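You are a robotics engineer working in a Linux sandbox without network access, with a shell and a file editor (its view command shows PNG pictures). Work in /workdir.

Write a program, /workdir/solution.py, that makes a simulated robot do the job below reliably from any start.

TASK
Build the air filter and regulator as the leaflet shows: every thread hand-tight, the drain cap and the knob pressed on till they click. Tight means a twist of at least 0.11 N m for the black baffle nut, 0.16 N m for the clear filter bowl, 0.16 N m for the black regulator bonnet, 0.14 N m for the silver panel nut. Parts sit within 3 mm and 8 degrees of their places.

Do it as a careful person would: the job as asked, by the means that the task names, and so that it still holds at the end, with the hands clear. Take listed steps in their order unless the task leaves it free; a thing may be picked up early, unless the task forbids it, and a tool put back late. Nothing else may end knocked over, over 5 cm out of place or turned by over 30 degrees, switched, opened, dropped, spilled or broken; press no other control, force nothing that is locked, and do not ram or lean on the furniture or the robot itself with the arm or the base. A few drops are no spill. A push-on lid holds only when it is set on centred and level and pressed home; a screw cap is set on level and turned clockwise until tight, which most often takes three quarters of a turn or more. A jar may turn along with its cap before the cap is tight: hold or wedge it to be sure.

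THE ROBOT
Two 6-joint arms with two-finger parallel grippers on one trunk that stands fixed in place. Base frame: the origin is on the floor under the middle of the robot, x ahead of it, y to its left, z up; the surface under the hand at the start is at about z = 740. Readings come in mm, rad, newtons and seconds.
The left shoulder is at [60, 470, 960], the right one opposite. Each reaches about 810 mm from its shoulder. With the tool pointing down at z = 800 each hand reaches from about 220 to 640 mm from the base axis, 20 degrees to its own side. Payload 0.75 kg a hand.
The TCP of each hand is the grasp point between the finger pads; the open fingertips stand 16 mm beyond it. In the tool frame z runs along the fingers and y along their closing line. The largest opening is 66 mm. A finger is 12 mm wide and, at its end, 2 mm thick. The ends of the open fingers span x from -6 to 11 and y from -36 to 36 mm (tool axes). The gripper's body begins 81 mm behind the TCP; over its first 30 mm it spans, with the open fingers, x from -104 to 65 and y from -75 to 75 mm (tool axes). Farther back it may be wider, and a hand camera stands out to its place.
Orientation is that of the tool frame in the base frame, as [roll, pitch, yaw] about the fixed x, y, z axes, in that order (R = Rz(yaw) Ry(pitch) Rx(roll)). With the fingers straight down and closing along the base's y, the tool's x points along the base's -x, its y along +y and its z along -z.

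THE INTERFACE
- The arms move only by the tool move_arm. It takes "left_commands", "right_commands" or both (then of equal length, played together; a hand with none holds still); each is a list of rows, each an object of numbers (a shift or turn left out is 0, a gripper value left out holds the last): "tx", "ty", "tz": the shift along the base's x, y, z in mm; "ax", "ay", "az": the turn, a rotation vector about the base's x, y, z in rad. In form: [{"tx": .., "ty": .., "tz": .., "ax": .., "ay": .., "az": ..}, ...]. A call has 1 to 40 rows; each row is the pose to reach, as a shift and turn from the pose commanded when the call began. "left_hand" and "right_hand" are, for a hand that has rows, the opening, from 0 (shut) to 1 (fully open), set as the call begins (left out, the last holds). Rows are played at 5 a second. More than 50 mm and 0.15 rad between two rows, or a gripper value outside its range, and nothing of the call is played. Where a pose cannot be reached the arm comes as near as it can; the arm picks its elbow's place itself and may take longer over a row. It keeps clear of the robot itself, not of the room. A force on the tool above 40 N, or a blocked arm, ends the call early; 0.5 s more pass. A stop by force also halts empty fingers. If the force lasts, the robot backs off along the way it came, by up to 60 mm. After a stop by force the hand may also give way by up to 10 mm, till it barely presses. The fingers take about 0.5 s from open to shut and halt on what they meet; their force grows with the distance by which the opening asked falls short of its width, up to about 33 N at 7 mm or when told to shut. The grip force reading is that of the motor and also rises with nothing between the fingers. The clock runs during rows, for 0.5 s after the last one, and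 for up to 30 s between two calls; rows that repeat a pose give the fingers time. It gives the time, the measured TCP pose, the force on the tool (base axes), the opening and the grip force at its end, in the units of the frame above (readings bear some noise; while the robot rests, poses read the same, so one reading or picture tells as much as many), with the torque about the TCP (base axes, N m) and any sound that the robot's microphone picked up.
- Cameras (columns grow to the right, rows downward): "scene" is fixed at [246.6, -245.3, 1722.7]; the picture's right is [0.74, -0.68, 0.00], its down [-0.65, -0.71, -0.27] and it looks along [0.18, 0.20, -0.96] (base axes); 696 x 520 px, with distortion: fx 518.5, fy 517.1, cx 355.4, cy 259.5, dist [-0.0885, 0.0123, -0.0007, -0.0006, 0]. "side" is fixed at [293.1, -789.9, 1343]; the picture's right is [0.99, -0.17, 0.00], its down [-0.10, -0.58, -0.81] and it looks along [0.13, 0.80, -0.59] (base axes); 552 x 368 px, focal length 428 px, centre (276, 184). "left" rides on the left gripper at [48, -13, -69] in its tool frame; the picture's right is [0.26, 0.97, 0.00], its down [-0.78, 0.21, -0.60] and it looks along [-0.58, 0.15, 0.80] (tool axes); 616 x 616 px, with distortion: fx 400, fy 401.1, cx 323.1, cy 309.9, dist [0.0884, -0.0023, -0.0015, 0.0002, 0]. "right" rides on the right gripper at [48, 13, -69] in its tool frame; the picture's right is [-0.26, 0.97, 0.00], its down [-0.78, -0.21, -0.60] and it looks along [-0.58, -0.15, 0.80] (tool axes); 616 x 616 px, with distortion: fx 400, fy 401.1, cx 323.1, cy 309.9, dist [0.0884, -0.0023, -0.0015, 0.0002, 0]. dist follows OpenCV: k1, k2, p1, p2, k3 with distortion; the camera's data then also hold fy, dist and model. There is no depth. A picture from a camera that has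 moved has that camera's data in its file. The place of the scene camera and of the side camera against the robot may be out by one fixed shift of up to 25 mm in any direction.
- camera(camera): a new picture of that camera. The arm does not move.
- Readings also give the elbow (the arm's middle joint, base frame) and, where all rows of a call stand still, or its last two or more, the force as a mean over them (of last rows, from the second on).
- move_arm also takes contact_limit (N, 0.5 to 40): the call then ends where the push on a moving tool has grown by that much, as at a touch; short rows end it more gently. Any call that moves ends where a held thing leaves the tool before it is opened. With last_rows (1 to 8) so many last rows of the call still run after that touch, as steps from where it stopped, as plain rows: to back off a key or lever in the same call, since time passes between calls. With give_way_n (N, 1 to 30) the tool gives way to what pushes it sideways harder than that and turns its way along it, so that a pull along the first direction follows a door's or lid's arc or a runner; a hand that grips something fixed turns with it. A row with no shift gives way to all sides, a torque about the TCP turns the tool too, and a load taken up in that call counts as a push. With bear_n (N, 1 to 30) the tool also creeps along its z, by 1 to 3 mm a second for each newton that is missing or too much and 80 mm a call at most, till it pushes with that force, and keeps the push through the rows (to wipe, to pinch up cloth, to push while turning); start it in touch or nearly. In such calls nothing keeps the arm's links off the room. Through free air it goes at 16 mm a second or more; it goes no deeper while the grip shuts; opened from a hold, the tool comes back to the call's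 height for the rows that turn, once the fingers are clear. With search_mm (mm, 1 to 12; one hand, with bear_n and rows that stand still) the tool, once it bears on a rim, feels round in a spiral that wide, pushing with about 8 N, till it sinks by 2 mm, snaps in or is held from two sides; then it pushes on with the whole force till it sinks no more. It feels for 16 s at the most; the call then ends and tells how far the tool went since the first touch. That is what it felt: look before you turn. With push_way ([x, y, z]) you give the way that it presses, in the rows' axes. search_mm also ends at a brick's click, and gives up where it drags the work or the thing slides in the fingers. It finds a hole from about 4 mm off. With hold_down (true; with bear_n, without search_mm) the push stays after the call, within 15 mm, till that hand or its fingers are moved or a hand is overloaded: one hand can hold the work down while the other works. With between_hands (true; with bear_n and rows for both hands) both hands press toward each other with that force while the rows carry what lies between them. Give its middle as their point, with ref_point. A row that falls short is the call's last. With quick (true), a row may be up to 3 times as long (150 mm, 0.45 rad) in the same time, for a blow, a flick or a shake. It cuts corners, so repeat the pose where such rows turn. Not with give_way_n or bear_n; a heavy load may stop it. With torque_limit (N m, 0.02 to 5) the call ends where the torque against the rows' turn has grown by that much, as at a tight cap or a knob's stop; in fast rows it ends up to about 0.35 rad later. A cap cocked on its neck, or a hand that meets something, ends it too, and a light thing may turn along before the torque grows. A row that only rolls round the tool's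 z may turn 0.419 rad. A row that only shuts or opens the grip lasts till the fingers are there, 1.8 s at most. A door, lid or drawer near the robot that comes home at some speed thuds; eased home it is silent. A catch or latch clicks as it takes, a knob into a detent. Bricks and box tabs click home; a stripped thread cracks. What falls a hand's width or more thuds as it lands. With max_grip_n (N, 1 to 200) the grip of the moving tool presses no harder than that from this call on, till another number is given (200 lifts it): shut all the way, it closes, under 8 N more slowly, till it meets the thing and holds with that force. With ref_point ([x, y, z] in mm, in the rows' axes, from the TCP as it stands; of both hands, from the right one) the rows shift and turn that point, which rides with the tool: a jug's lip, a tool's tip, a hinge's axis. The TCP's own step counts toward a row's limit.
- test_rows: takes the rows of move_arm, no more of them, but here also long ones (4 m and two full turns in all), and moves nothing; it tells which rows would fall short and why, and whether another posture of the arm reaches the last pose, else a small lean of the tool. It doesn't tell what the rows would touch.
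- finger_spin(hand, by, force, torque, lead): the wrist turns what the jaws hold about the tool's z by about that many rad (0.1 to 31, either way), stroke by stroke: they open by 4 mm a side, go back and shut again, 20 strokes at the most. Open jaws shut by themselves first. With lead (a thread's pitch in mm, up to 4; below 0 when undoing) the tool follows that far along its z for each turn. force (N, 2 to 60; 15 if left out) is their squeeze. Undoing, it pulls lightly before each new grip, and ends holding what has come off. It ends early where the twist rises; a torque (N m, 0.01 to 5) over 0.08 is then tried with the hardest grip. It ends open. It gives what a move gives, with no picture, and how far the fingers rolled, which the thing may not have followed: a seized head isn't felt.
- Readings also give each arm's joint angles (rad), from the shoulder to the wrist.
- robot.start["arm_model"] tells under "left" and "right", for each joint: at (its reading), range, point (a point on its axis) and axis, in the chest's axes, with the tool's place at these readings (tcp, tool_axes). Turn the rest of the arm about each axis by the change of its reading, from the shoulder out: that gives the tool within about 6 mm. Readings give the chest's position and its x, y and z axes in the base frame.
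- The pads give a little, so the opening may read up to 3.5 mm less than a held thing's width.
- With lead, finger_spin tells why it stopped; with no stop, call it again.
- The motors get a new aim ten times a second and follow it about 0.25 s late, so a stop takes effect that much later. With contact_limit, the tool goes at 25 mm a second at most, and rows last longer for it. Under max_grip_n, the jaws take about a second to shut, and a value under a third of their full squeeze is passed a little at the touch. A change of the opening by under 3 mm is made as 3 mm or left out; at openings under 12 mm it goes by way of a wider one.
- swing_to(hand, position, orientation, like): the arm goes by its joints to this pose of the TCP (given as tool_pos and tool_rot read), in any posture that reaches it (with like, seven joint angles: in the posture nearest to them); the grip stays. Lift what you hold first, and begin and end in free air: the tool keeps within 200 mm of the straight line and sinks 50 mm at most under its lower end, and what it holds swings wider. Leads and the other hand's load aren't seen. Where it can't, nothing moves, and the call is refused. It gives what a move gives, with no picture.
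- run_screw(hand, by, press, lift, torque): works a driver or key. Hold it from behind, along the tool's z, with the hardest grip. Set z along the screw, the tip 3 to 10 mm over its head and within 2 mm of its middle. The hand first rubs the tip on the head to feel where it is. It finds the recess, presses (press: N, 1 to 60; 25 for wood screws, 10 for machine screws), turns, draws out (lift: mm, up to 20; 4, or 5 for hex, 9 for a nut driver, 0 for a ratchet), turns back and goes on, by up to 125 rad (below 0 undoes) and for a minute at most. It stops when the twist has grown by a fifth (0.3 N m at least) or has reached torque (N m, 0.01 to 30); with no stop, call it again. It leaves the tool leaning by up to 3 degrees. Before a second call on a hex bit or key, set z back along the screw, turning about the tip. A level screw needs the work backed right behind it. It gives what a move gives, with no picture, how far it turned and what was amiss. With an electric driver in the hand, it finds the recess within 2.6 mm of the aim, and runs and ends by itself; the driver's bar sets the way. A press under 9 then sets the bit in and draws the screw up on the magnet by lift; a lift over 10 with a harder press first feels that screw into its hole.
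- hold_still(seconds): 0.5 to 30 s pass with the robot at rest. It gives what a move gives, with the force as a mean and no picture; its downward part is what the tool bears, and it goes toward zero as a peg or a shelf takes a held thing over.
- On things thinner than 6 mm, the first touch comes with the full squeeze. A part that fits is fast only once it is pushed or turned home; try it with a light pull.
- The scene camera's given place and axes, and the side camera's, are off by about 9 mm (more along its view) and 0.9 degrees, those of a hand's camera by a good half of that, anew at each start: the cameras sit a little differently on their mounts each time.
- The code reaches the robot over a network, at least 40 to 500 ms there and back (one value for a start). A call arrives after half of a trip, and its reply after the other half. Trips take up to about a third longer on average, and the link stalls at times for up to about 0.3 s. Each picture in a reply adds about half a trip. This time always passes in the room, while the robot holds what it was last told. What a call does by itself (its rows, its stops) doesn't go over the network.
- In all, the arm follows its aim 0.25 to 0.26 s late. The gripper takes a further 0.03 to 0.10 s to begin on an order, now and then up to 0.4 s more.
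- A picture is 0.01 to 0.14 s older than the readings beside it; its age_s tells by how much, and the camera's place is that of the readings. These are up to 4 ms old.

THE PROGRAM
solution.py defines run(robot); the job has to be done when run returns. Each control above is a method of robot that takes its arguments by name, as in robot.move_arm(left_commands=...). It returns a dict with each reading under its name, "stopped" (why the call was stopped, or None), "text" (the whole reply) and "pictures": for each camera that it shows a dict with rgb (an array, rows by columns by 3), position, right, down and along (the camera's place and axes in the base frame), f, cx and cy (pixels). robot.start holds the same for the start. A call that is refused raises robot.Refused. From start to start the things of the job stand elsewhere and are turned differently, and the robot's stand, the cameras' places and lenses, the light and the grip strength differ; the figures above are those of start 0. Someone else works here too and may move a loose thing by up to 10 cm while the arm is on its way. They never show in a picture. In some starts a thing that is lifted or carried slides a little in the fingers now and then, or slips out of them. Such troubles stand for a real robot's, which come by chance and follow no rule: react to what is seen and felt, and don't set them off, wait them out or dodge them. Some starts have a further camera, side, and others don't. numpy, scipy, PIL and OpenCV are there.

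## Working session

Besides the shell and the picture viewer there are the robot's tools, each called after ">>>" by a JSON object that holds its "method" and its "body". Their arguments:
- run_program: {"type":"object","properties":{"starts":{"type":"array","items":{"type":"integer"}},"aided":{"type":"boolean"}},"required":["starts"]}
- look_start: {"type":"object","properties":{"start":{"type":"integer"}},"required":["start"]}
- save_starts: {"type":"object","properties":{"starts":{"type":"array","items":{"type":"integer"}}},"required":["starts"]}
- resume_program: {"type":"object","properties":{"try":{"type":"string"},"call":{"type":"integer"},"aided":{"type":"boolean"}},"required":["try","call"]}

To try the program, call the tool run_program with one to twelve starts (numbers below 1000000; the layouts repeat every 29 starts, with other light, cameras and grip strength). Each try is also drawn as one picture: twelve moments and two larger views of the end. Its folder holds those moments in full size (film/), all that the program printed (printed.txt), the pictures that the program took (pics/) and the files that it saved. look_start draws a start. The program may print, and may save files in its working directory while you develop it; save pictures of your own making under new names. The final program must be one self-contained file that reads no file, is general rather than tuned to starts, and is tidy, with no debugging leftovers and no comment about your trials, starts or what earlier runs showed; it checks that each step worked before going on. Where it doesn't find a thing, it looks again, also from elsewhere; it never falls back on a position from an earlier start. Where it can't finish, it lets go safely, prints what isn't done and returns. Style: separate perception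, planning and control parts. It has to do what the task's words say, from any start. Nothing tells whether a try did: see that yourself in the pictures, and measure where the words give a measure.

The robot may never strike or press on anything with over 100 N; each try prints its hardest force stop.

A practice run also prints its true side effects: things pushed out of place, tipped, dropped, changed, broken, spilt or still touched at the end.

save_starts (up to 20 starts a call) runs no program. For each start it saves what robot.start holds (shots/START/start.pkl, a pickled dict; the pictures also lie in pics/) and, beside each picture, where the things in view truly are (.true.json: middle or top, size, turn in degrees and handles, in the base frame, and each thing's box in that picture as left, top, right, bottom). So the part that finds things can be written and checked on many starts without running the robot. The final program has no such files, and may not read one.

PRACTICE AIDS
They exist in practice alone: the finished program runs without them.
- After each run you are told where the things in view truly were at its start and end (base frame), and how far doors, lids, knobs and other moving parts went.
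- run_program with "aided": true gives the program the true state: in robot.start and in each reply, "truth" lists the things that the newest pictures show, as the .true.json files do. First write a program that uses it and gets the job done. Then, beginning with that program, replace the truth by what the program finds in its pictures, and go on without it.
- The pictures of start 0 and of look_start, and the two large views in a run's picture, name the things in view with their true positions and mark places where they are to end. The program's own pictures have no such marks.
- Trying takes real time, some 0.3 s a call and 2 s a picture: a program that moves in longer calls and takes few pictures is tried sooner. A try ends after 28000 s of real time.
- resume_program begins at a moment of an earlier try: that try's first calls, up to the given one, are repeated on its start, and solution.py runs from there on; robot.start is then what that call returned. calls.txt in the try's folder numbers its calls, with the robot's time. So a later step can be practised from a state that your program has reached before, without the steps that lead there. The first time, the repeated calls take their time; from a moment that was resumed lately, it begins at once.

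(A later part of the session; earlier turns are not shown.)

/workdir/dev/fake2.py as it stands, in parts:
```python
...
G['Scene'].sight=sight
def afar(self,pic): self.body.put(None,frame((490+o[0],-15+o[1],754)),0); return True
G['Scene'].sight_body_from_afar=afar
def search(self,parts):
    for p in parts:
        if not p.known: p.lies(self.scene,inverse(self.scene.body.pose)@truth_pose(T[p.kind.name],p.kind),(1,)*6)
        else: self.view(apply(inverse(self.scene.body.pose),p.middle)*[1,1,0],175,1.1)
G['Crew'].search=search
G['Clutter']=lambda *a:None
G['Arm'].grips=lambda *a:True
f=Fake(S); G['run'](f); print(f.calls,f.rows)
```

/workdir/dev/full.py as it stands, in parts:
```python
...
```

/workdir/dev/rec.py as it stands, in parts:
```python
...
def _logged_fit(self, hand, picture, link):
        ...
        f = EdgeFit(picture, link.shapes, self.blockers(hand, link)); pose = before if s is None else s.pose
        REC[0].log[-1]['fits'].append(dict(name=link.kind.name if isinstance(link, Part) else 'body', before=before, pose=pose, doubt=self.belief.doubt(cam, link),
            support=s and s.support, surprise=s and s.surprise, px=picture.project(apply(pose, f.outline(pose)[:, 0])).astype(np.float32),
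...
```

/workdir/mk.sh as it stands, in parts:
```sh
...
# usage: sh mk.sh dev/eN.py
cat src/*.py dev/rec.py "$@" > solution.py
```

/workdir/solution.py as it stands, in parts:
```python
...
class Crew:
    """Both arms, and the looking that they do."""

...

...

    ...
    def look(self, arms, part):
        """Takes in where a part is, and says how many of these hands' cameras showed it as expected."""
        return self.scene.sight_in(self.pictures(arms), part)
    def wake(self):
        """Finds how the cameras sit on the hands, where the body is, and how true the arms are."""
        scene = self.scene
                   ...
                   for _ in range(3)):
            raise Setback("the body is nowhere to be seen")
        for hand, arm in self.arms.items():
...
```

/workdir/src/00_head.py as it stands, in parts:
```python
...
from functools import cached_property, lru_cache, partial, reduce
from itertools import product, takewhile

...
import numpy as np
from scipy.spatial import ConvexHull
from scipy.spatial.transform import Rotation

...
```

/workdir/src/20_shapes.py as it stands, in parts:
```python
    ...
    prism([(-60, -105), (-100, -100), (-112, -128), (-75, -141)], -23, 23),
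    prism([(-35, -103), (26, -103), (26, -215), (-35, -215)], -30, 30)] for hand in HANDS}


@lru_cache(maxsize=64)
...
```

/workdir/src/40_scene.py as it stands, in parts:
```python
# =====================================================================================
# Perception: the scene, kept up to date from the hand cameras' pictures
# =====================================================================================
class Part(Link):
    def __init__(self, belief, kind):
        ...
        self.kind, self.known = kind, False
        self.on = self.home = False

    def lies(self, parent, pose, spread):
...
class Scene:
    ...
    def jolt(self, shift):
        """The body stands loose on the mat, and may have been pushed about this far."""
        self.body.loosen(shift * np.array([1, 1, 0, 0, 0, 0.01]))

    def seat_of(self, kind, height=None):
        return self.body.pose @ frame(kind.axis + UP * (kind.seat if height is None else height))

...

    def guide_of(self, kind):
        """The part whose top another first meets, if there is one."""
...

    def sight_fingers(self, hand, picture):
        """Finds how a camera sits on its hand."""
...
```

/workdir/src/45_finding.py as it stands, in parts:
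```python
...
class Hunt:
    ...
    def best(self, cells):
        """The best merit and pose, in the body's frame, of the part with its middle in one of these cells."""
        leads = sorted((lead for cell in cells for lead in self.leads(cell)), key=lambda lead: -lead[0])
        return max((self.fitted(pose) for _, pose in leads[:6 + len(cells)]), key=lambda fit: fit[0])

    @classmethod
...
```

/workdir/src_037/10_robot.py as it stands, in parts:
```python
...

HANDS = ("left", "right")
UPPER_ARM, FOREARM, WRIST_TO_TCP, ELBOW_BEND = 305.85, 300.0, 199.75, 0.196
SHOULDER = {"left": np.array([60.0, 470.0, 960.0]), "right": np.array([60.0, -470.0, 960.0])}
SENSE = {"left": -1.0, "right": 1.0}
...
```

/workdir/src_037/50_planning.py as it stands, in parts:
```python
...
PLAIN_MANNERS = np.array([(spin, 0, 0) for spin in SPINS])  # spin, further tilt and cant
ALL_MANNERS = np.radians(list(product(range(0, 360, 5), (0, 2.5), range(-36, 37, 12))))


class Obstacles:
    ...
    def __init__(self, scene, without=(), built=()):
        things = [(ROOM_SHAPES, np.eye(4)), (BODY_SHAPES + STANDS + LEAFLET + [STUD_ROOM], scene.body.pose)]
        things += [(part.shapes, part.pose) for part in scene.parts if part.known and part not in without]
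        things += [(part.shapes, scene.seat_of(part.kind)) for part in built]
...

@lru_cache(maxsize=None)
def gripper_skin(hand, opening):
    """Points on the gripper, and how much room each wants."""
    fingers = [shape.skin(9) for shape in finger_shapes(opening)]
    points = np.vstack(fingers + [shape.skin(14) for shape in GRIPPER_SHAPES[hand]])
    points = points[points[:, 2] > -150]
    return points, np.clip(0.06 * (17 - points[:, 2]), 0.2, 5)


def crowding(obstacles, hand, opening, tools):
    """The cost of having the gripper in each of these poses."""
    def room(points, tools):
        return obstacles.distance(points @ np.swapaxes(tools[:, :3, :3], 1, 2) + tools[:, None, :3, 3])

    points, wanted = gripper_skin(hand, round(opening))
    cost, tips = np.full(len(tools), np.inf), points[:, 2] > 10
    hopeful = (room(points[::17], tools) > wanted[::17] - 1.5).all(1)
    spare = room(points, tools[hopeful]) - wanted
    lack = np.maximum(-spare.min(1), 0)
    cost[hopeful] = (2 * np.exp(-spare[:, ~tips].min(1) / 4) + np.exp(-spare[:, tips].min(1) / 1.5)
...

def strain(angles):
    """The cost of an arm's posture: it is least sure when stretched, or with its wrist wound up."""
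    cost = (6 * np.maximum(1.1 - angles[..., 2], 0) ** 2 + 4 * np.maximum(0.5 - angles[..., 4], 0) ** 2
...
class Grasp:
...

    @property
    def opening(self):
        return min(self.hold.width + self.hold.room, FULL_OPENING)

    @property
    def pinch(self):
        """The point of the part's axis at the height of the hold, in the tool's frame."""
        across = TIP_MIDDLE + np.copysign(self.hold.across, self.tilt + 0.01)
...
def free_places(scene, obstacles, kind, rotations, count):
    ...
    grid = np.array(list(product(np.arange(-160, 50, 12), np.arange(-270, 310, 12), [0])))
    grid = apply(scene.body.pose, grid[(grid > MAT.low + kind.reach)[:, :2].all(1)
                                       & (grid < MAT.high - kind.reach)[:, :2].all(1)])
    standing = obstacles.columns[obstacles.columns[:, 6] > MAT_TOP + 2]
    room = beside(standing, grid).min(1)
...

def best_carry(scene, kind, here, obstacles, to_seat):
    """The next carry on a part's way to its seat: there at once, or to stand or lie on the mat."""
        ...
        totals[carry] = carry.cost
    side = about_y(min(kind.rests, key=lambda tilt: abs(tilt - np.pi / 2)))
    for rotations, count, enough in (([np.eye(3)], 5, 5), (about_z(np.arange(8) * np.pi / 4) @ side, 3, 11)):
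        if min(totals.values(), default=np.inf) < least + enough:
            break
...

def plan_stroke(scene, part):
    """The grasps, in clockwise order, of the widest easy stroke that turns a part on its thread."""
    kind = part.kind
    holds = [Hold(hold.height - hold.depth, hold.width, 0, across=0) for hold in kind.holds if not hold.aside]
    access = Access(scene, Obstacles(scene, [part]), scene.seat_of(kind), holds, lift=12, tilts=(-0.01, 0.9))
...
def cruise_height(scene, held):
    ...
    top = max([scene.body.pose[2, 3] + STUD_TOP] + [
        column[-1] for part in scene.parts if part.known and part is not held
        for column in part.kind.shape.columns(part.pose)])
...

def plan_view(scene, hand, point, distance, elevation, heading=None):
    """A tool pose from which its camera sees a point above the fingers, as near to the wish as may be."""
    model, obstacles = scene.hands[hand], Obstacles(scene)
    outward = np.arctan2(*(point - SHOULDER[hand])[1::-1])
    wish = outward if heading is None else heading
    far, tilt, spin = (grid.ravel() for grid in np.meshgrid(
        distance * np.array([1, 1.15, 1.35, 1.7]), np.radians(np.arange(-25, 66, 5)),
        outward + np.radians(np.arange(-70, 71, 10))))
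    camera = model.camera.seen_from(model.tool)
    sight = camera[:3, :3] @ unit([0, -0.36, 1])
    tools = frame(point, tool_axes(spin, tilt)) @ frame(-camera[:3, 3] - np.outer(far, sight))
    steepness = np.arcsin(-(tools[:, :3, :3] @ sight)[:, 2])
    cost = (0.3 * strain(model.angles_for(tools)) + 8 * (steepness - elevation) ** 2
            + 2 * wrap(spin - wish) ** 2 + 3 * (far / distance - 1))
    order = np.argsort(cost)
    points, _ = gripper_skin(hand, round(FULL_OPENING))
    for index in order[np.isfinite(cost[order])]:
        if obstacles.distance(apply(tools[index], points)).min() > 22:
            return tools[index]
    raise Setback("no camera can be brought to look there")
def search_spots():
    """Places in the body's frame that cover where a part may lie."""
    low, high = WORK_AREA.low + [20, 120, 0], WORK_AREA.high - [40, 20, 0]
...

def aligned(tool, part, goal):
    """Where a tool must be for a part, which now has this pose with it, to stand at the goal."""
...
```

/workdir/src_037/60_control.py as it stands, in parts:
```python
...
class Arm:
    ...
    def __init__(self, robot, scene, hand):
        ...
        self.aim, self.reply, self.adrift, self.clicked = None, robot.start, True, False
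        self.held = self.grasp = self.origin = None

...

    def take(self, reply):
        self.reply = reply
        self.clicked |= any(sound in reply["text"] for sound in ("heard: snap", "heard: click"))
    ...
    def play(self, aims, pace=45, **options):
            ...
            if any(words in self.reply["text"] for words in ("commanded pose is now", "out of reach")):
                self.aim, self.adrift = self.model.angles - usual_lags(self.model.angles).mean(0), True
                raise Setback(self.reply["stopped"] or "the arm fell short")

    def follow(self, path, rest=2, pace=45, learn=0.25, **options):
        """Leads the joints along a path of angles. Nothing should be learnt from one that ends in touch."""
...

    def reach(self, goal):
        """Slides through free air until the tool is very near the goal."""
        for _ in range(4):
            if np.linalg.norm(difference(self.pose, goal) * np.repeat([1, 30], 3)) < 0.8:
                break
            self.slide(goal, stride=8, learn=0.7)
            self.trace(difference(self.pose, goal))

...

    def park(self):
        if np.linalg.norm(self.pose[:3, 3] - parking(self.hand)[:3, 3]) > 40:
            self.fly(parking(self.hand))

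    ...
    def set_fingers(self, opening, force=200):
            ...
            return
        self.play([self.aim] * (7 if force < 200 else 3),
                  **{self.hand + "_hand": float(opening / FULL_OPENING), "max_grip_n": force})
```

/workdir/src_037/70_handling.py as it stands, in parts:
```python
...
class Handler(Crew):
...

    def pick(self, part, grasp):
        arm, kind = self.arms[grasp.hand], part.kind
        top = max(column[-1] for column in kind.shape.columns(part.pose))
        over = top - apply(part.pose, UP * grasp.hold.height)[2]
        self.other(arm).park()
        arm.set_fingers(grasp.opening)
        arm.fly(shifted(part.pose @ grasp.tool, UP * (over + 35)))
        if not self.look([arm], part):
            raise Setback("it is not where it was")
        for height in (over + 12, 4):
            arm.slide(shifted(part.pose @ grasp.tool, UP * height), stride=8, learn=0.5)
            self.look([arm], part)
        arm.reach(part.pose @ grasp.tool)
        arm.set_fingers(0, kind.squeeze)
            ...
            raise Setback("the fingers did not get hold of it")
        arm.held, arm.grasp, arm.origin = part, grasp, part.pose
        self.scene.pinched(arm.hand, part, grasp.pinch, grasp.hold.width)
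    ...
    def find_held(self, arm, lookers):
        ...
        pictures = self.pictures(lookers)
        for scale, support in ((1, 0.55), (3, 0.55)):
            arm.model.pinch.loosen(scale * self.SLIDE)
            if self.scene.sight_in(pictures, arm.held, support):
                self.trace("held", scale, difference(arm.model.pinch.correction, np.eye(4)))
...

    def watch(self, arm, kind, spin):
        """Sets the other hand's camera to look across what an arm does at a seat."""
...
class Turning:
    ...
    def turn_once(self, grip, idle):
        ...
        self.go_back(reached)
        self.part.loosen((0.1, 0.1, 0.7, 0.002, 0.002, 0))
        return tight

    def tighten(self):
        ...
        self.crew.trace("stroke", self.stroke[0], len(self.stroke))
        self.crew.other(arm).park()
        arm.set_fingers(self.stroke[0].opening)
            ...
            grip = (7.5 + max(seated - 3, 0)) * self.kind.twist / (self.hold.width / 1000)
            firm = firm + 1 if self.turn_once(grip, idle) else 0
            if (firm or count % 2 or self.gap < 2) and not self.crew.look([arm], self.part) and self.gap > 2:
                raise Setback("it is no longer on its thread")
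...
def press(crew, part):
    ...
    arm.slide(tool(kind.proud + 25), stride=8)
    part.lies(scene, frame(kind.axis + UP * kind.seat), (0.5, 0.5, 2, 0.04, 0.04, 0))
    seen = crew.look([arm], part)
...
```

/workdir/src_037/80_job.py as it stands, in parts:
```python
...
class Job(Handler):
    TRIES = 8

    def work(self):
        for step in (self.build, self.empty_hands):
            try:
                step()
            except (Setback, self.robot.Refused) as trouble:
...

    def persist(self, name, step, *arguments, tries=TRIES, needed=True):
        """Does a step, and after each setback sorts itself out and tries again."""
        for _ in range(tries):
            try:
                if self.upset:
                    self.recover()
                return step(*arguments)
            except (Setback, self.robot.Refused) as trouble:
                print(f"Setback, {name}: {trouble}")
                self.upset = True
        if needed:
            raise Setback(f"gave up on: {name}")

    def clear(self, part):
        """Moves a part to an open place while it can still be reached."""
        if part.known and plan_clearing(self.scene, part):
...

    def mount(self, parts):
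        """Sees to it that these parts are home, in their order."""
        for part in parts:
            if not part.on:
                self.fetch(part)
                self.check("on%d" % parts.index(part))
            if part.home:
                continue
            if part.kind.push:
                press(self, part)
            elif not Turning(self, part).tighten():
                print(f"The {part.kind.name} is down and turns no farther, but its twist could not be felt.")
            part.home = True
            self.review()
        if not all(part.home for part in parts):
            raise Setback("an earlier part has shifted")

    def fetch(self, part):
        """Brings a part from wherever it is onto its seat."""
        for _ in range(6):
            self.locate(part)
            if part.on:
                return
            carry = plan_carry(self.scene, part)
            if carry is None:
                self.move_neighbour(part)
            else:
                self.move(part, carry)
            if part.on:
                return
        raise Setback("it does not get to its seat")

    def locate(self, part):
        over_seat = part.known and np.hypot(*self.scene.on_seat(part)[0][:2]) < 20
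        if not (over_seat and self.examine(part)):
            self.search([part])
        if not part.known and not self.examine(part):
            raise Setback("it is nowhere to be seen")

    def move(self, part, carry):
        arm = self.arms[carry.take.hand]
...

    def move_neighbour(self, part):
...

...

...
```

```bash
cd /workdir && cat > /tmp/e1.py <<'EOF'
exec(open('dev/ed.py').read())
sub('src/00_head.py',
("from itertools import product, takewhile","from itertools import accumulate, product, takewhile"),
("from scipy.spatial import ConvexHull\n","from scipy.spatial import ConvexHull, KDTree\n"))
sub('src/10_robot.py',
('HANDS = ("left", "right")\n','HANDS = ("left", "right")\nOTHER = {"left": "right", "right": "left"}\n'))
sub('src/20_shapes.py',
("-30, 30)] for hand in HANDS}\n","-30, 30)] for hand in HANDS}\nFOREARM_SHAPE = prism([(-30, 25), (30, 25), (30, -FOREARM), (-30, -FOREARM)], -30, 30)\n"))
sub('src/50_planning.py',
("ALL_MANNERS = np.radians(list(product(range(0, 360, 5), (0, 2.5), range(-36, 37, 12))))\n",
 "ALL_MANNERS = np.radians(list(product(range(0, 360, 5), (0, 2.5), range(-36, 37, 12))))\nARMS_APART = 38.0\n"),
("""        things = [(ROOM_SHAPES, np.eye(4)), (BODY_SHAPES + STANDS + LEAFLET + [STUD_ROOM], scene.body.pose)]
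""","""        things = [(ROOM_SHAPES, np.eye(4)), ([MAT] + STANDS + LEAFLET, scene.mat.pose),
                  (BODY_SHAPES + [STUD_ROOM], scene.body.pose)]
"""),
('''def strain(angles):
''','''@lru_cache(maxsize=None)
def arm_skins(hand):
    """Points on the forearm and on the open gripper, each in its own frame."""
    return FOREARM_SHAPE.skin(30), np.vstack([shape.skin(20) for shape in finger_shapes(FULL_OPENING) + GRIPPER_SHAPES[hand]])


def swept(hand, path):
    """Points on an arm in each of its postures along a path."""
    frames = list(accumulate(joint_steps(hand, np.atleast_2d(path)), np.matmul))
    return np.vstack([apply(pose, skin) for poses, skin in zip((frames[3], frames[6]), arm_skins(hand)) for pose in poses])


def arms_gap(hand, path, other_path):
    """How near the arms come to each other on their paths, up to 60 mm."""
    return min(KDTree(swept(OTHER[hand], other_path)).query(swept(hand, path), distance_upper_bound=60)[0].min(), 60)


def strain(angles):
'''),
("""    grid = apply(scene.body.pose, grid[(grid > MAT.low + kind.reach)[:, :2].all(1)
                                       & (grid < MAT.high - kind.reach)[:, :2].all(1)])
""","""    grid = apply(scene.mat.pose, grid[((grid > MAT.low + kind.reach) & (grid < MAT.high - kind.reach))[:, :2].all(1)])
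"""),
('''def best_carry(''','''def on_its_side(kind):
    return about_z(np.arange(8) * np.pi / 4) @ about_y(min(kind.rests, key=lambda tilt: abs(tilt - np.pi / 2)))


def best_carry('''),
("""    side = about_y(min(kind.rests, key=lambda tilt: abs(tilt - np.pi / 2)))
    for rotations, count, enough in (([np.eye(3)], 5, 5), (about_z(np.arange(8) * np.pi / 4) @ side, 3, 11)):
""","""    for rotations, count, enough in (([np.eye(3)], 5, 5), (on_its_side(kind), 3, 11)):
"""),
('''def plan_stroke(''','''def plan_putting_down(scene, part, grasp):
    """How and where a part that is held with this grasp can be left on the mat, if it can be upright."""
    obstacles = Obstacles(scene, [part])
    index = HANDS.index(grasp.hand), 0, np.abs(TILTS - grasp.tilt).argmin()
    for rotations in ([np.eye(3)], on_its_side(part.kind), [about_y(np.pi)]):
        for pose in free_places(scene, obstacles, part.kind, rotations, 5):
            place = Access(scene, obstacles, pose, [grasp.hold], tilts=(grasp.tilt - 0.1, grasp.tilt + 0.1))
            if place.best[index] < 6 + grasp.hold.dislike:
                return place.grasp(index), pose
    raise Setback("there is no room to put it down")


def plan_stroke('''),
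("hold.width, 0, across=0) for hold","hold.width, 0, across=2) for hold"),
('''def plan_view(scene, hand, point, distance, elevation, heading=None):
    """A tool pose from which its camera sees a point above the fingers, as near to the wish as may be."""
    model, obstacles = scene.hands[hand], Obstacles(scene)
    outward = np.arctan2(*(point - SHOULDER[hand])[1::-1])
    wish = outward if heading is None else heading
    far, tilt, spin = (grid.ravel() for grid in np.meshgrid(
        distance * np.array([1, 1.15, 1.35, 1.7]), np.radians(np.arange(-25, 66, 5)),
        outward + np.radians(np.arange(-70, 71, 10))))
''','''def flight_is_clear(scene, hand, goal):
    """Whether an empty hand gets to a goal without coming near the other arm, or nearer than it is."""
    model, other = scene.hands[hand], scene.hands[OTHER[hand]]
    gap = arms_gap(hand, flight(model, goal, cruise_height(scene, None)), other.angles)
    return gap > min(ARMS_APART, arms_gap(hand, model.angles, other.angles)) - 5


def heading_to(hand, point):
    return np.arctan2(*(point - SHOULDER[hand])[1::-1])


def plan_view(scene, hand, point, distance, elevation, aside=0.0, other_tools=()):
    """A tool pose from which its camera sees a point past the fingers, as near to the wish as may be.
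    It keeps clear of the other arm, as that is now and with its tool in each of the given poses."""
    model, other, obstacles = scene.hands[hand], scene.hands[OTHER[hand]], Obstacles(scene)
    other_path = [other.angles] + [other.angles_for(tool) for tool in other_tools]
    far, tilt, spin = (grid.ravel() for grid in np.meshgrid(
        distance * np.array([1, 1.1, 1.2, 1.4, 1.7]), np.radians(np.arange(-25, 66, 5)), np.radians(np.arange(-70, 71, 10))))
'''),
('''    tools = frame(point, tool_axes(spin, tilt)) @ frame(-camera[:3, 3] - np.outer(far, sight))
    steepness = np.arcsin(-(tools[:, :3, :3] @ sight)[:, 2])
    cost = (0.3 * strain(model.angles_for(tools)) + 8 * (steepness - elevation) ** 2
            + 2 * wrap(spin - wish) ** 2 + 3 * (far / distance - 1))
''','''    tools = frame(point, tool_axes(heading_to(hand, point) + spin, tilt)) @ frame(-camera[:3, 3] - np.outer(far, sight))
    angles, steepness = model.angles_for(tools), np.arcsin(-(tools[:, :3, :3] @ sight)[:, 2])
    cost = 0.3 * strain(angles) + 8 * (steepness - elevation) ** 2 + 2 * (spin - aside) ** 2 + 3 * (far / distance - 1)
'''),
('''        if obstacles.distance(apply(tools[index], points)).min() > 22:
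''','''        if (obstacles.distance(apply(tools[index], points)).min() > 22
                and arms_gap(hand, angles[index], other_path) > ARMS_APART and flight_is_clear(scene, hand, tools[index])):
'''),
("Places in the body's frame that cover","Places in the mat's frame that cover"),
)
sub('src/60_control.py',
("self.held = self.grasp = self.origin = None","self.held = self.grasp = None"),
("""            if np.linalg.norm(difference(self.pose, goal) * np.repeat([1, 30], 3)) < 0.8:
                break
            self.slide(goal, stride=8, learn=0.7)
""","""            miss = difference(self.pose, goal)
            if np.hypot(*miss[:2]) < 0.9 and abs(miss[2]) < 1.0 and np.linalg.norm(miss[3:]) < 0.025:
                break
            self.slide(goal, stride=8)
"""),
("def follow(self, path, rest=2, pace=45, learn=0.25,","def follow(self, path, rest=2, pace=45, learn=0.3,"),
("""                self.aim, self.adrift = self.model.angles - usual_lags(self.model.angles).mean(0), True
""","""                self.aim, self.adrift = self.slack_aim, True
"""),
('''    def take(self, reply):
''','''    @property
    def slack_aim(self):
        """The aim that urges the joints neither way from where they are."""
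        return self.model.angles - (usual_lags(self.model.angles) + self.learnt).mean(0)

    def take(self, reply):
'''),
("self.play([self.aim] * (7 if","self.play([self.slack_aim] * (7 if"),
)
EOF
python3 - < /tmp/e1.py; cat dev/ed.py; grep -n "cruise_height" src/*.py; sed -n 125,400p <(grep -v " miss " runs/037_start6/trace.txt) | cut -c1-140 | head -70
```

```text
def sub(p,*pairs):
    p='/workdir/'+p; s=open(p).read()
    for a,b in pairs:
        assert a in s,(p,a); s=s.replace(a,b)
    open(p,'w').write(s)
src/50_planning.py:256:def cruise_height(scene, held):
src/50_planning.py:282:    gap = arms_gap(hand, flight(model, goal, cruise_height(scene, None)), other.angles)
src/60_control.py:118:        height = cruise_height(self.scene, self.held)
569 at [  0.2  -0.8 119.1   0.1   0.3] None
572 down 114.0 [ -0.6   0.5 114.7   0.1  -0.1] [2.4, -1.9, 3.7]
573 down 111.0 [ -0.1   0.5 113.1  -0.1   0.1] [3.4, -2.2, 4.2]
577 on 2 True [  0.2  -0.1 111.9  -0.1   0.3] TRUE [-5.0, -3.0, 112.0] y-98 t0
577 CHECK on7
577 stroke left h9/w22/r14 t35 s30 c0 20
593 turn 37.3 5.7 [2.0, 1.0, 3.0] 22.1
599 turn 37.3 5.7 [3.0, 4.0, 7.0] 21.2
606 turn 37.3 5.6 [4.0, 1.0, 5.0] 21.8
612 turn 37.3 5.6 [4.0, -2.0, 5.0] 21.0
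619 turn 37.3 5.3 [4.0, -3.0, 2.0] 21.0
622 ## !! 622 move_arm stopped in row 5 (left hand): the held thing left the tool [reset]
622 ## Setback, black baffle nut: stopped in row 5 (left hand): the held thing left the tool; the commanded pose is now the measured one
631 on 2 True [-0.2  1.2 85.6  0.4 -0.1] TRUE [-4.0, -1.0, 85.0] y82 t0
637 on 2 True [  1.2   0.1 110.3   0.7  -0.4] TRUE [-1.0, -2.0, 111.0] y45 t0
637 stroke left h9/w22/r14 t35 s30 c0 20
656 turn 37.3 4.2 [4.0, 7.0, 9.0] 22.1
662 turn 37.3 4.2 [7.0, 2.0, 6.0] 21.0
669 turn 37.3 3.8 [6.0, 1.0, 8.0] 21.8
675 turn 37.3 3.8 [4.0, 2.0, 6.0] 21.0
682 turn 37.3 3.1 [7.0, 2.0, 9.0] 21.6
688 turn 37.3 3.1 [7.0, 3.0, 9.0] 21.0
697 turn 37.3 1.3 [14.0, 10.0, 4.0, 0.0, 2.0] 21.0
706 turn 37.3 1.0 [3.0, 6.0, 6.0, 5.0, 6.0] 21.0
716 turn 37.3 0.8 [6.0, 5.0, 4.0, 4.0, 12.0, 6.0] 21.4
726 turn 37.3 0.4 [4.0, 7.0, 3.0, 6.0, 5.0, 9.0] 21.4
736 turn 37.3 0.1 [9.0, 10.0, 1.0, 3.0, 8.0, 9.0] 21.8
746 turn 37.3 -0.2 [6.0, 12.0, 4.0, 1.0, 8.0, 13.0] 21.0
756 turn 42.3 -0.6 [12.0, 6.0, 5.0, 3.0, 10.0, 13.0] 22.1
762 turn 47.3 -0.9 [11.0, 40.0] 21.2
767 turn 52.3 -0.9 [36.0] 21.8
771 tight 2 [  1.2   0.8 105.3   0.3   0.2] TRUE [-1.0, -2.0, 106.0] y-121 t0
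777 on 2 True [-0.5  1.3 85.5  0.5  0.1] TRUE [-3.0, -1.0, 85.0] y82 t0
777 CHECK 8
780 found green main spring 0.59 e7
780 carry green main spring True 2.7 right h20/w22/r14 t35 s40 c0 [-191.8 -230.5   -2.2    0.1    0.1]
791 pick right h20/w22/r14 t35 s330 c0 20.8
793 held 1 [ 1.  -0.  -0.2  0.3 -2.9 -0.2]
797 held 1 [ 1.5  0.1 -1.3  0.4 -4.1 -0.3]
813 at [  0.1   0.9 103.9  -0.1   0.1] [-0.5  1.3 85.5  0.3  0.1]
816 down 92.5 [-0.1  1.3 95.9 -0.2 -0.4] [0.6, 0.2, 2.6]
819 held 1 [ 0.3 -0.  -0.3  0.6 -6.2 -0.4]
835 at [ -0.2   2.1 103.8  -0.   -0.2] [-0.5  1.3 85.5  0.3  0. ]
838 down 92.5 [-2.4 -3.2 86.9  0.4 -0. ] [-15.8, -13.9, -0.2]
839 down 89.5 [-0.8  0.4 89.   0.  -0.1] [-15.5, -15.4, 0.2]
843 on 2 True [-1.   0.2 89.9 -1.  -0.9] TRUE [-4.0, -2.0, 89.0] y-177 t0
843 CHECK on8
843 CHECK 9
847 found steel spring button 0.45 e9
847 carry steel spring button True 2.8 right h11/w22/r14 t35 s40 c0 [ -42.1 -243.6   -2.3   -0.     0. ]
859 pick right h11/w22/r14 t35 s350 c0 20.8
861 held 1 [-0.3 -0.   0.2 -0.7 -0.6  0.5]
865 held 1 [ 0.2  0.  -0.4 -0.8 -0.2  0.5]
880 at [ -2.2  -0.5 123.5  -0.1   0.1] [-1.1  0.2 89.7 -0.9 -0.9]
883 down 118.5 [ -2.7   0.  117.9   0.2  -0.1] [1.7, 2.6, 2.9]
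884 down 115.5 [ -1.2   0.4 116.7   0.   -0.3] [-9.1, -9.3, 1.7]
888 on 2 True [ -1.5   0.3 114.2   0.3  -0.2] TRUE [-5.0, -2.0, 114.0] y-157 t0
888 CHECK on9
888 CHECK 10
892 found black regulator bonnet 0.38 e10
892 carry black regulator bonnet False 1.7 right h40/w51/r14 t105 s0 c0 [  39.  -277.1   22.2   47.    32.8]
903 pick right h40/w51/r14 t105 s0 c0 51.0
905 held 1 [-1.   0.1 -0.2  0.1  1.5  0.4]
955 found black regulator bonnet 0.00 e-1
960 on 0 False [-0.   0.  51.2  0.  -0. ] TRUE [-141.0, -9.0, -21.0] y3 t91
960 ## Setback, black regulator bonnet: it is nowhere to be seen
966 on 0 False [  0.    0.  114.3   0.   -0. ] TRUE [-5.0, -3.0, 114.0] y-157 t0
972 on 0 False [ 0.   0.  88.3  0.  -0. ] TRUE [-4.0, -3.0, 89.0] y-177 t0
978 on 0 False [ 0.   0.  85.4  0.  -0. ] TRUE [-5.0, -3.0, 85.0] y81 t0
984 on 0 False [ 0.   0.  62.2  0.  -0. ] TRUE [-4.0, -4.0, 61.0] y-172 t0
```

```bash
cd /workdir && cat > src/65_search.py <<'EOF'


# =====================================================================================
# Control: looking for things
# =====================================================================================

class Crew:
    """Both arms, and the looking that they do."""

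    SURE, LIKELY, POSSIBLE = 0.45, 0.22, 0.1
    LOW_VIEWS = [(220, 0.55, 0), (200, 0.35, 0.6), (215, 0.8, 0.2), (200, 0.45, -0.2)]  # distance, elevation, aside
    HIGH_VIEWS = [(290, 0.9, 0.1), (270, 1.1, 0.6), (290, 0.75, -0.2)]

    def __init__(self, robot):
        self.robot, self.scene = robot, Scene(robot.start)
        self.arms = {hand: Arm(robot, self.scene, hand) for hand in HANDS}

    def other(self, arm):
        return self.arms[OTHER[arm.hand]]

    def make_way(self, arm):
        """Parks the other arm, and this one first if it is in that one's way."""
        other = self.other(arm)
        if not other.parked and not flight_is_clear(self.scene, other.hand, parking(other.hand)):
            arm.park()
        other.park()

    def pictures(self, arms):
        """New pictures by hand, from which it has been taken in where the body and the mat are."""
        pictures = {arm.hand: arm.look() for arm in arms}
        self.scene.sight_in(pictures, self.scene.body, 0.6)
        self.scene.sight_in(pictures, self.scene.mat, 0.7)
        return pictures

    def look(self, arms, part):
        """Takes in where a part is, and says how many of these hands' cameras showed it as expected."""
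        return self.scene.sight_in(self.pictures(arms), part)

    def wake(self):
        """Finds how the cameras sit on the hands, where the body is, and how true the arms are."""
        scene = self.scene
        for hand, arm in self.arms.items():
            mounted = scene.sight_fingers(hand, Picture(self.robot.start["pictures"][hand]))
            arm.swing(joints_for(hand, parking(hand)))
            if not mounted:
                scene.sight_fingers(hand, arm.look())
        if not any(scene.sight_body_from_afar(Picture(self.robot.camera(camera="scene")["pictures"]["scene"]))
                   for _ in range(3)):
            raise Setback("the body is nowhere to be seen")
        for hand, arm in self.arms.items():
            self.make_way(arm)
            for distance, elevation, aside in ((330, 1.0, 0), (250, 0.6, -0.8)):
                arm.fly(plan_view(scene, hand, apply(scene.body.pose, 50 * UP), distance, elevation, aside * SENSE[hand]))
                picture = self.pictures([arm])[hand]
            arm.model.mat_colour = Clutter(scene, hand, picture).mat_colour

    def view(self, spot, distance, elevation, aside=0.0):
        """What a camera sees of a spot in the mat's frame."""
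        point = apply(self.scene.mat.pose, spot)
        arm = min(self.arms.values(), key=lambda arm: np.linalg.norm(point - SHOULDER[arm.hand]))
        self.make_way(arm)
        arm.set_fingers(FULL_OPENING)
        arm.fly(plan_view(self.scene, arm.hand, point, distance, elevation, aside))
        return Clutter(self.scene, arm.hand, self.pictures([arm])[arm.hand])

    def search(self, parts, least=POSSIBLE):
        """Looks for parts on the mat and table, first where they were, until each has shown well
        or no place is left. Says whether all were found."""
        scene, kinds = self.scene, [part.kind for part in parts]
        last = [apply(inverse(scene.mat.pose), part.middle) * [1, 1, 0] for part in parts if part.known]
        for part in parts:
            part.known = False
        spots, finds, leads = search_spots(), [], list(last)
        for _ in range(20 + len(parts)):
            chosen = sorted_out(finds, self.POSSIBLE)
            doubtful = [find.middle for find in chosen if not find.close and (find.merit < self.SURE or last)]
            all_likely = sum(find.merit > max(self.LIKELY, least) for find in chosen) == len(parts)
            if leads or doubtful and (all_likely or not len(spots)):
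                spot = leads.pop() if leads else doubtful[-1]
                clutter = self.view(spot, 175, 1.1)
                finds = [find for find in finds if np.linalg.norm((find.middle - spot)[:2]) > 25]
                for find in clutter.finds(kinds, closely=spot):
                    find.close = np.linalg.norm((find.middle - spot)[:2]) < 45
                    finds.append(find)
            elif len(spots) and not all_likely:
                spot = next_spot(spots, last)
                clutter = self.view(spot, 320, 1.35)
                finds += clutter.finds(kinds)
                spots = spots[~clutter.shows(spots, 20) & (np.linalg.norm(spots - spot, axis=1) > 50)]
            else:
                break
        for find in sorted_out(finds, least):
            parts[kinds.index(find.rest.kind)].lies(scene.mat, find.pose, find.rest.spread)
        self.trace("found", self.found(parts, finds))
        return all(part.known for part in parts)

    def surround(self, point, distance, elevation, aside):
        """Pictures of a point from both sides."""
        for hand, arm in self.arms.items():
            if hand == HANDS[0]:
                self.make_way(arm)
            arm.set_fingers(FULL_OPENING)
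            arm.fly(plan_view(self.scene, hand, point, distance, elevation, aside * SENSE[hand]))
        return self.pictures(self.arms.values())

    def examine(self, part, whole_body=False):
        """Looks for a part on and about its seat, or anywhere on the body, and says whether it showed.
        Any pose but the usual one has to be borne out by further pictures."""
        scene, lead = self.scene, None
        cells = Hunt.cells_on_body(part.kind) if whole_body else Hunt.cells_over(part.kind)
        point = apply(scene.body.pose, np.mean(cells, 0) if whole_body else cells[0] - 14 * UP)
        for view in self.HIGH_VIEWS if whole_body else self.LOW_VIEWS:
            part.known = False
            pictures = self.surround(point, *view)
            if scene.shows_seated(pictures, part):
                break
            if lead is not None:
                part.lies(scene.body, lead, np.repeat([1.5, 0.08], 3))
                if scene.confirms(pictures, part):
                    break
            part.known, lead = False, Hunt(scene, part, pictures).best(cells)
        self.trace("on", part.kind.name, part.known, view, self.off(part), self.tz(part.kind))
        return part.known
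EOF
cat > /tmp/e2.py <<'EOF'
exec(open('dev/ed.py').read())
sub('src/60_control.py',
('''    def park(self):
        if np.linalg.norm(self.pose[:3, 3] - parking(self.hand)[:3, 3]) > 40:
''','''    def park(self):
        if not self.parked:
'''),
('''    @property
    def slack_aim(self):''','''    @property
    def parked(self):
        return np.linalg.norm(self.pose[:3, 3] - parking(self.hand)[:3, 3]) < 40

    @property
    def slack_aim(self):'''))
sub('src/45_finding.py',
('''        """The best merit and pose, in the body's frame, of the part with its middle in one of these cells."""
        leads = sorted((lead for cell in cells for lead in self.leads(cell)), key=lambda lead: -lead[0])
        return max((self.fitted(pose) for _, pose in leads[:6 + len(cells)]), key=lambda fit: fit[0])
''','''        """The part's likeliest pose with its middle in one of these cells, in the body's frame, if any is likely."""
        leads = sorted((lead for cell in cells for lead in self.leads(cell)), key=lambda lead: -lead[0])
        poses = [pose for _, pose in leads[:6 + len(cells)]]
        upright = frame(UP * self.kind.height, about_y(np.pi))
        poses += [pose @ upright for pose in poses if pose[2, 2] < -0.7]
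        merit, pose = max(map(self.fitted, poses), key=lambda fit: fit[0] + 0.08 * (fit[1][2, 2] > 0.7))
        return pose if merit > 0.45 else None
'''))
sub('src/40_scene.py',
('''        self.on = self.home = False
''','''        self.on = self.home = False  # it sits on its seat; it also has been made fast there
'''),
('''    @property
    def middle(self):
        return apply(self.pose, UP * self.kind.height / 2)
''','''    @property
    def middle(self):
        return apply(self.pose, UP * self.kind.height / 2)

    @property
    def play(self):
        """How far it may stand above its seat by now, and by about how much it may lean there."""
        proud = 0 if self.home else self.kind.proud
        return proud, 0.03 + 0.04 * min(proud, 6) / self.kind.radius ** 0.5 / 2
'''),
('''    def guide_of(self, kind):''','''    def judge(self, part):
        """Notes whether a part, as it was last seen, sits on its seat as it should."""
        (proud, tipping), (offset, lean) = part.play, self.on_seat(part)
        part.on = bool(np.hypot(*offset[:2]) < 2.6 and offset[2] < proud + 2.5 and lean < 3.7 * tipping)
        part.home = part.on and (part.home or not part.kind.proud)

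    def guide_of(self, kind):'''),
('''    def sight_fingers(self''','''    def shows_seated(self, pictures, part):
        """Whether pictures show a part about as it sits on its seat."""
        proud, tipping = part.play
        part.lies(self.body, frame(part.kind.axis + UP * (part.kind.seat + 0.8 * proud)),
                  (1.0, 1.0, 1.0 + 0.3 * proud, tipping, tipping, 0))
        return self.confirms(pictures, part)

    def sight_fingers(self'''))
EOF
python3 - < /tmp/e2.py; python3 -c "
import numpy as np
for n,p,r in (('seal',12.8,25),('baffle',5.8,17),('bonnet',3.8,25.6),('bowl',4.8,25),('panel',4.9,23),('knob',1.5,21),('cap',1.5,8.6)): print(n,3.7*(0.03+0.02*min(p,6)/r**.5), 4*(0.025+.1*p/r), 3.7*(0.03+0.1*min(p,6)/r))"
```

```text
seal 0.1998 0.30480000000000007 0.19980000000000003
baffle 0.2150962902655941 0.23647058823529413 0.23723529411764707
bonnet 0.16657702987745926 0.159375 0.16592187500000002
bowl 0.18204 0.1768 0.18203999999999998
panel 0.18660732653709533 0.18521739130434783 0.18982608695652176
knob 0.13522218581619516 0.1285714285714286 0.13742857142857143
cap 0.14885068584061129 0.16976744186046513 0.17553488372093026
```

```bash
cd /workdir && cat > /tmp/e3.py <<'EOF'
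exec(open('dev/ed.py').read())
import re
def between(p,a,b,new):
    p='/workdir/'+p; s=open(p).read(); i=s.index(a); j=s.index(b,i); open(p,'w').write(s[:i]+new+s[j:])
open('dev/ed.py','a').write('''def between(p,a,b,new):
    p='/workdir/'+p; s=open(p).read(); i=s.index(a); j=s.index(b,i) if b else len(s); open(p,'w').write(s[:i]+new+s[j:])
''')
sub('src/40_scene.py',
("0.03 + 0.04 * min(proud, 6) / self.kind.radius ** 0.5 / 2","0.03 + 0.1 * min(proud, 6) / self.kind.radius"),
("        self.on = self.home = False  # it sits on its seat; it also has been made fast there\n",
 "        self.on = False      # it sits on its seat\n        self.home = False    # and nothing more has to be done to it\n        self.shaken = False  # since it was last seen there\n"),
("""        self.body.loosen(shift * np.array([1, 1, 0, 0, 0, 0.01]))
""","""        self.body.loosen(shift * np.array([1, 1, 0, 0, 0, 0.01]))
        for part in self.parts:
            part.shaken = True
"""),
("""        part.home = part.on and (part.home or not part.kind.proud)
""","""        part.home, part.shaken = part.on and (part.home or not part.kind.proud), False

    def over_seat(self, part):
        return part.on or part.known and np.hypot(*self.on_seat(part)[0][:2]) < 25

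    def suppose_seated(self, part):
        proud, tipping = part.play
        part.lies(self.body, frame(part.kind.axis + UP * (part.kind.seat + 0.8 * proud)),
                  (1.0, 1.0, 1.0 + 0.3 * proud, tipping, tipping, 0))
"""),
('''        """Whether pictures show a part about as it sits on its seat."""
        proud, tipping = part.play
        part.lies(self.body, frame(part.kind.axis + UP * (part.kind.seat + 0.8 * proud)),
                  (1.0, 1.0, 1.0 + 0.3 * proud, tipping, tipping, 0))
''','''        self.suppose_seated(part)
'''))
sub('src/50_planning.py',
("for part in scene.parts if part.known and part not in without]","for part in scene.parts if (part.known or part.on) and part not in without]"),
("for part in scene.parts if part.known and part is not held","for part in scene.parts if (part.known or part.on) and part is not held"),
('''def aligned(''','''def next_try(catches):
    """How far aside a part's way in most likely is, after it has caught at these offsets."""
    grid = np.array(list(product(np.linspace(-4, 4, 33), repeat=2)))
    odds = np.exp(-np.square(grid).sum(1) / 4)
    for catch in catches:
        odds *= 1 - 0.9 * np.exp(-np.square(grid - catch).sum(1) / 2.5)
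    return np.r_[grid[odds.argmax()], 0]


def aligned('''))
sub('src/60_control.py',
("def reach(self, goal):","def reach(self, goal, aside=0.9, higher=1.0):"),
("< 0.9 and abs(miss[2]) < 1.0 and","< aside and abs(miss[2]) < higher and"))
sub('src/65_search.py',
('''        for hand, arm in self.arms.items():
            if hand == HANDS[0]:
                self.make_way(arm)
            arm.set_fingers(FULL_OPENING)
''','''        self.make_way(self.arms[HANDS[0]])
        for hand, arm in self.arms.items():
            arm.set_fingers(FULL_OPENING)
'''))
between('src/65_search.py','        for view in self.HIGH_VIEWS',None,'''        scene.suppose_seated(part)
        for view in self.HIGH_VIEWS if whole_body else self.LOW_VIEWS:
            pictures = self.surround(point, *view)
            shown = scene.confirms(pictures, part)
            if not shown and lead is not None:
                part.lies(scene.body, lead, np.repeat([1.5, 0.08], 3))
                shown = scene.confirms(pictures, part)
            self.trace("examined", part.kind.name, shown, self.off(part), self.tz(part.kind))
            if shown:
                return True
            lead = Hunt(scene, part, pictures).best(cells)
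            scene.suppose_seated(part)
        part.known = False
        return False
''')
between('src/70_handling.py','    def pick(','        arm.reach(part.pose @ grasp.tool)','''    def pick(self, part, grasp):
        arm, kind = self.arms[grasp.hand], part.kind
        top = max(column[-1] for column in kind.shape.columns(part.pose))
        over = top - apply(part.pose, UP * grasp.hold.height)[2]
        self.make_way(arm)
        arm.set_fingers(grasp.opening)
        arm.fly(shifted(part.pose @ grasp.tool, UP * (over + 35)))
        for height in (over + 12, 4):
            if not self.look([arm], part):
                raise Setback("it is not where it was")
            arm.slide(shifted(part.pose @ grasp.tool, UP * height), stride=8)
        self.look([arm], part)
''')
sub('src/70_handling.py',
("arm.held, arm.grasp, arm.origin = part, grasp, part.pose","arm.held, arm.grasp = part, grasp"),
("""        for scale, support in ((1, 0.55), (3, 0.55)):
""","""        for scale in (1, 3):
"""),
("self.scene.sight_in(pictures, arm.held, support)","self.scene.sight_in(pictures, arm.held, 0.55)"),
("self.other(arm).park()","self.make_way(arm)"),
("self.crew.other(arm).park()","self.crew.make_way(arm)"),
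("crew.other(arm).park()","crew.make_way(arm)"),
(", stride=8, learn=0.5)",", stride=8)"))
between('src/70_handling.py','    def watch(','\n\n# ====','''    def watch(self, arm, kind):
        """Sets the other hand's camera to look at a seat, about along the closing line of the hand over it."""
        helper, point = self.other(arm), self.scene.seat_of(kind, kind.entry)[:3, 3]
        aside = wrap(2 * (np.arctan2(*arm.pose[1::-1, 1]) - heading_to(helper.hand, point))) / 2
        way_down = shifted(arm.pose, np.outer(np.linspace(kind.seat - kind.entry - 20, 0, 3, False), UP))
        helper.set_fingers(FULL_OPENING)
        helper.fly(plan_view(self.scene, helper.hand, point, 215, 0.35, np.clip(aside, -0.35, 0.35), way_down))

    def set_on(self, arm, grasp):
        """Lowers the held part onto its seat and leaves it. Where it catches, it is tried again a little aside."""
        part, kind, scene = arm.held, arm.held.kind, self.scene
        self.carry(arm, grasp, scene.seat_of(kind, kind.entry + 20))
        self.watch(arm, kind)
        level, catches = kind.entry, []
        for _ in range(9):
            aside = next_try(catches)
            self.line_up(arm, level, aside)
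            if self.lower(arm, level, aside) or level < kind.entry - 15 and len(catches) > 2:
                return self.release(arm)
            reached = kind.seat + scene.on_seat(part)[0][2]
            if reached < level - 4:
                level, catches = reached, []
            catches.append(difference(part.pose, way_in(scene, kind, level))[:2])
            arm.slide(shifted(arm.pose, 9 * UP), stride=4, learn=0)
        raise Setback("it does not go on")

    def line_up(self, arm, level, aside):
        """Brings the held part, under both cameras, to just above a level of its way in."""
        part, guide = arm.held, self.scene.guide_of(arm.held.kind)
        for above, tolerance in ((9, 3), (3.5, 1.2)):
            pictures = self.find_held(arm, [arm, self.other(arm)])
            if guide and level == part.kind.entry:
                self.scene.sight_in(pictures, guide)
            goal = shifted(way_in(self.scene, part.kind, level + above), aside)
            arm.reach(aligned(arm.pose, part.pose, goal), tolerance, 2 * tolerance)
        self.trace("at", aside[:2], self.off(part), guide and self.off(guide))

    def lower(self, arm, level, aside):
        """Lowers the held part step by step from a level, and says whether it went all the way."""
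        part, kind, scene = arm.held, arm.held.kind, self.scene
        last = kind.seat + kind.proud + kind.drop + (-1 if kind.twist else 1.2)
        heights = np.r_[np.arange(level - 5, last + 5, -10), last + 3, last]
        for height in heights:
            self.bring(arm, shifted(way_in(scene, kind, height), aside), stride=3, learn=0)
            if height in heights[[0, -2]]:
                arm.model.pinch.loosen(self.SLIDE / 2)
                self.look([arm, self.other(arm)], part)
            self.trace("down", height, self.off(part), arm.reply[arm.hand + "_ft_force"])
            if kind.seat + scene.on_seat(part)[0][2] > height + (3.2 if height == heights[0] else 4):
                return False
        return True
''')
sub('src/70_handling.py',
("""        self.part.loosen((0.1, 0.1, 0.7, 0.002, 0.002, 0))
""","""        self.part.loosen((0.1, 0.1, 0.7, 0.002, 0.002, 0))
        self.scene.jolt(0.3)
"""),
("""            firm = firm + 1 if self.turn_once(grip, idle) else 0
""","""            running = self.gap > 1.4 and count < 22 and not firm
            firm = firm + 1 if self.turn_once(min(grip, 16) if running else grip, idle) else 0
"""),
("    part.lies(scene, frame(","    scene.jolt(0.3)\n    part.lies(scene.body, frame("))
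between('src/80_job.py','    def persist(','    def clear(','''    def persist(self, name, step, *arguments, tries=TRIES, needed=True):
        """Does a step, and after each setback empties its hands and tries again."""
        for _ in range(tries):
            try:
                if self.upset:
                    self.empty_hands()
                return step(*arguments)
            except (Setback, self.robot.Refused) as trouble:
                print(f"Setback, {name}: {trouble}")
                self.upset, self.setbacks = True, self.setbacks + 1
                self.scene.jolt(1.5)
        if needed:
            raise Setback(f"gave up on: {name}")

''')
between('src/80_job.py','    def mount(','    def move_neighbour(','''    def mount(self, parts):
        """Sees to it that these parts are home, in their order."""
        for part in parts:
            if not part.home:
                self.fetch(part)
                self.check("on%d" % parts.index(part))
            if part.home:
                continue
            if part.kind.push:
                press(self, part)
            elif not Turning(self, part).tighten():
                print(f"The {part.kind.name} is down and turns no farther, but its twist could not be felt.")
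            part.home = True

    def fetch(self, part):
        """Brings a part from wherever it is onto its seat."""
        for _ in range(6):
            self.locate(part)
            if not part.on:
                carry = plan_carry(self.scene, part)
                if carry is None:
                    self.move_neighbour(part)
                else:
                    self.move(part, carry)
            if part.on:
                return
        raise Setback("it does not get to its seat")

    def locate(self, part):
        """Finds where a part is now. One that was set on, and shows nowhere else, is taken to be there still."""
        looks = [partial(self.search, [part], 1.5 * self.LIKELY if part.on else self.POSSIBLE), partial(self.examine, part)]
        if self.scene.over_seat(part):
            looks.reverse()
        if not any(look() for look in looks) and not self.examine(part, whole_body=True):
            if not part.on:
                raise Setback("it is nowhere to be seen")
            self.scene.suppose_seated(part)
        self.scene.judge(part)

    def move(self, part, carry):
        scene, arm = self.scene, self.arms[carry.take.hand]
        self.trace("carry", part.kind.name, carry.to_seat, carry.cost, carry.leave, self.off(part))
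        if carry.to_seat and not scene.over_seat(part):
            self.review(part.kind.axis)
        self.pick(part, carry.take)
        if not carry.to_seat:
            return self.set_down(arm, carry.leave, carry.goal.pose)
        self.set_on(arm, carry.leave)
        part.on = True
        if not scene.shows_seated(self.pictures(self.arms.values()), part):
            self.locate(part)
        scene.judge(part)
        self.trace("on", part.on, self.off(part), self.tz(part.kind))

''')
between('src/80_job.py','    def review(','\n\ndef run(','''    def review(self, axis):
        """Checks that the loose parts on top of a stack still sit as they should."""
        stack = [part for part in self.scene.parts if part.on and part.kind.axis is axis]
        for part in reversed(stack):
            if part.shaken and not part.kind.proud:
                self.locate(part)
            if part.on:
                break
        if not all(part.on for part in stack):
            raise Setback("an earlier part has shifted")

    def empty_hands(self):
        """Puts a held part down on the mat, and brings both hands clear."""
        arms = list(self.arms.values())[::-1 if self.setbacks % 2 else 1]
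        for arm in arms:
            if arm.held is None:
                arm.set_fingers(min(arm.model.opening + 10, FULL_OPENING))
                continue
            arm.set_fingers(0, arm.held.kind.squeeze)
            if arm.model.opening > 0.4 * min(arm.grasp.hold.width, 8):
                self.set_down(arm, *plan_putting_down(self.scene, arm.held, arm.grasp))
            else:
                self.release(arm)
        for arm in arms:
            self.make_way(arm)
        self.upset = False
''')
sub('src/80_job.py',("    TRIES = 8\n","""    TRIES = 8

    def __init__(self, robot):
        super().__init__(robot)
        self.upset, self.setbacks = False, 0
"""))
sub('dev/rec.py',("name=link.kind.name if isinstance(link, Part) else 'body',","name=link.kind.name if isinstance(link, Part) else 'body' if link is self.body else 'mat', mat=self.mat.pose, hand=hand, mat_colours={h: m.mat_colour for h, m in self.hands.items()},"))
sub('dev/fake2.py',("self.body.put(None,frame(","self.mat.put(None,frame("),
("def search(self,parts):","def search(self,parts,least=0):"),
("p.lies(self.scene,inverse","p.lies(self.scene.mat,inverse"),
("*[1,1,0],175,1.1)\n","*[1,1,0],175,1.1)\n    return True\nG['Scene'].confirms=lambda *a:True\n"),
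("G['Clutter']=lambda *a:None","G['Clutter']=lambda *a:_L(mat_colour=0)"))
EOF
python3 - < /tmp/e3.py; cat dev/fake.py; sh mk.sh dev/full.py; time S=0 python3 - < dev/fake2.py
```

```text
# kinematic stand-in for the robot, to catch coding slips
from lib import *
class Fake:
    Refused=type('Refused',(Exception,),{})
    def __init__(s,n):
        s.start=start(n); s.start['truth']=list(truth(n).values()); s.T={h:read_pose(s.start,h) for h in HANDS}; s.op={h:66. for h in HANDS}; s.calls=0; s.rows=0
    def rep(s):
        r=dict(text='',stopped=None,time_s=0); s.calls+=1
        for h in HANDS: r.update({h+'_tool_pos':s.T[h][:3,3],h+'_tool_rot':Rotation.from_matrix(s.T[h][:3,:3]).as_euler('xyz'),h+'_grip_width':s.op[h],h+'_grasp_force':0.,h+'_ft_force':[0,0,0],h+'_wrist_torque':[0,0,0]})
        return r
    def camera(s,camera): return dict(text='',pictures={camera:s.start['pictures'][camera]},truth=s.start['truth'])
    def swing_to(s,hand,position,orientation,like): s.T[hand]=frame(position,Rotation.from_euler('xyz',orientation).as_matrix()); return s.rep()
    def move_arm(s,**k):
        for h in HANDS:
            if h+'_commands' in k: s.T[h]=nudged(s.T[h],np.array(list(k[h+'_commands'][-1].values()))); s.rows+=len(k[h+'_commands'])
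            if h+'_hand' in k: s.op[h]=66*k[h+'_hand'] or 10
        return s.rep()
os.makedirs('/tmp/f',exist_ok=True); src=open('solution.py').read(); os.chdir('/tmp/f'); G={'__name__':'__main__'}; exec(compile(src,'solution.py','exec'),G)
G['Scene'].sight=lambda *a,**k:True
f=Fake(0); G['run'](f); print(f.calls,f.rows)
calls 0 real 0 cpu 0 MB 110Traceback (most recent call last):
  File "<stdin>", line 59, in <module>
  File "<stdin>", line 4, in between
TypeError: index() argument 1 must be str, not None
Traceback (most recent call last):
  File "<stdin>", line 17, in <module>
  File "solution.py", line 2545, in run
    try: go(job)
         ~~^^^^^
  File "solution.py", line 2556, in go
    def go(job): job.work()
                 ~~~~~~~~^^
  File "solution.py", line 2322, in work
    step()
    ~~~~^^
  File "solution.py", line 2330, in build
    self.persist("getting ready", self.wake)
    ~~~~~~~~~~~~^^^^^^^^^^^^^^^^^^^^^^^^^^^^
  File "solution.py", line 2342, in persist
    if self.upset:
       ^^^^^^^^^^
AttributeError: 'Job' object has no attribute 'upset'

real	0m0.581s
user	0m0.584s
sys	0m0.075s
```

```bash
cd /workdir && python3 - <<'EOF'
s=open('/tmp/e3.py').read()
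s="exec(open('dev/ed.py').read())\n"+s[s.index("between('src/65_search.py','        for view"):]
exec(s)
sub('dev/fake2.py',("_L(mat_colour=0)","type('C',(),dict(mat_colour=0))"))
EOF
sh mk.sh dev/full.py; time S=0 python3 - < dev/fake2.py
```

```text
The black baffle nut is down and turns no farther, but its twist could not be felt.
The black regulator bonnet is down and turns no farther, but its twist could not be felt.
The clear filter bowl is down and turns no farther, but its twist could not be felt.
The silver panel nut is down and turns no farther, but its twist could not be felt.
All parts are home.
calls 1144 real 28 cpu 29 MB 187
848 5823
real	0m28.692s
user	0m28.989s
sys	0m0.292s
```

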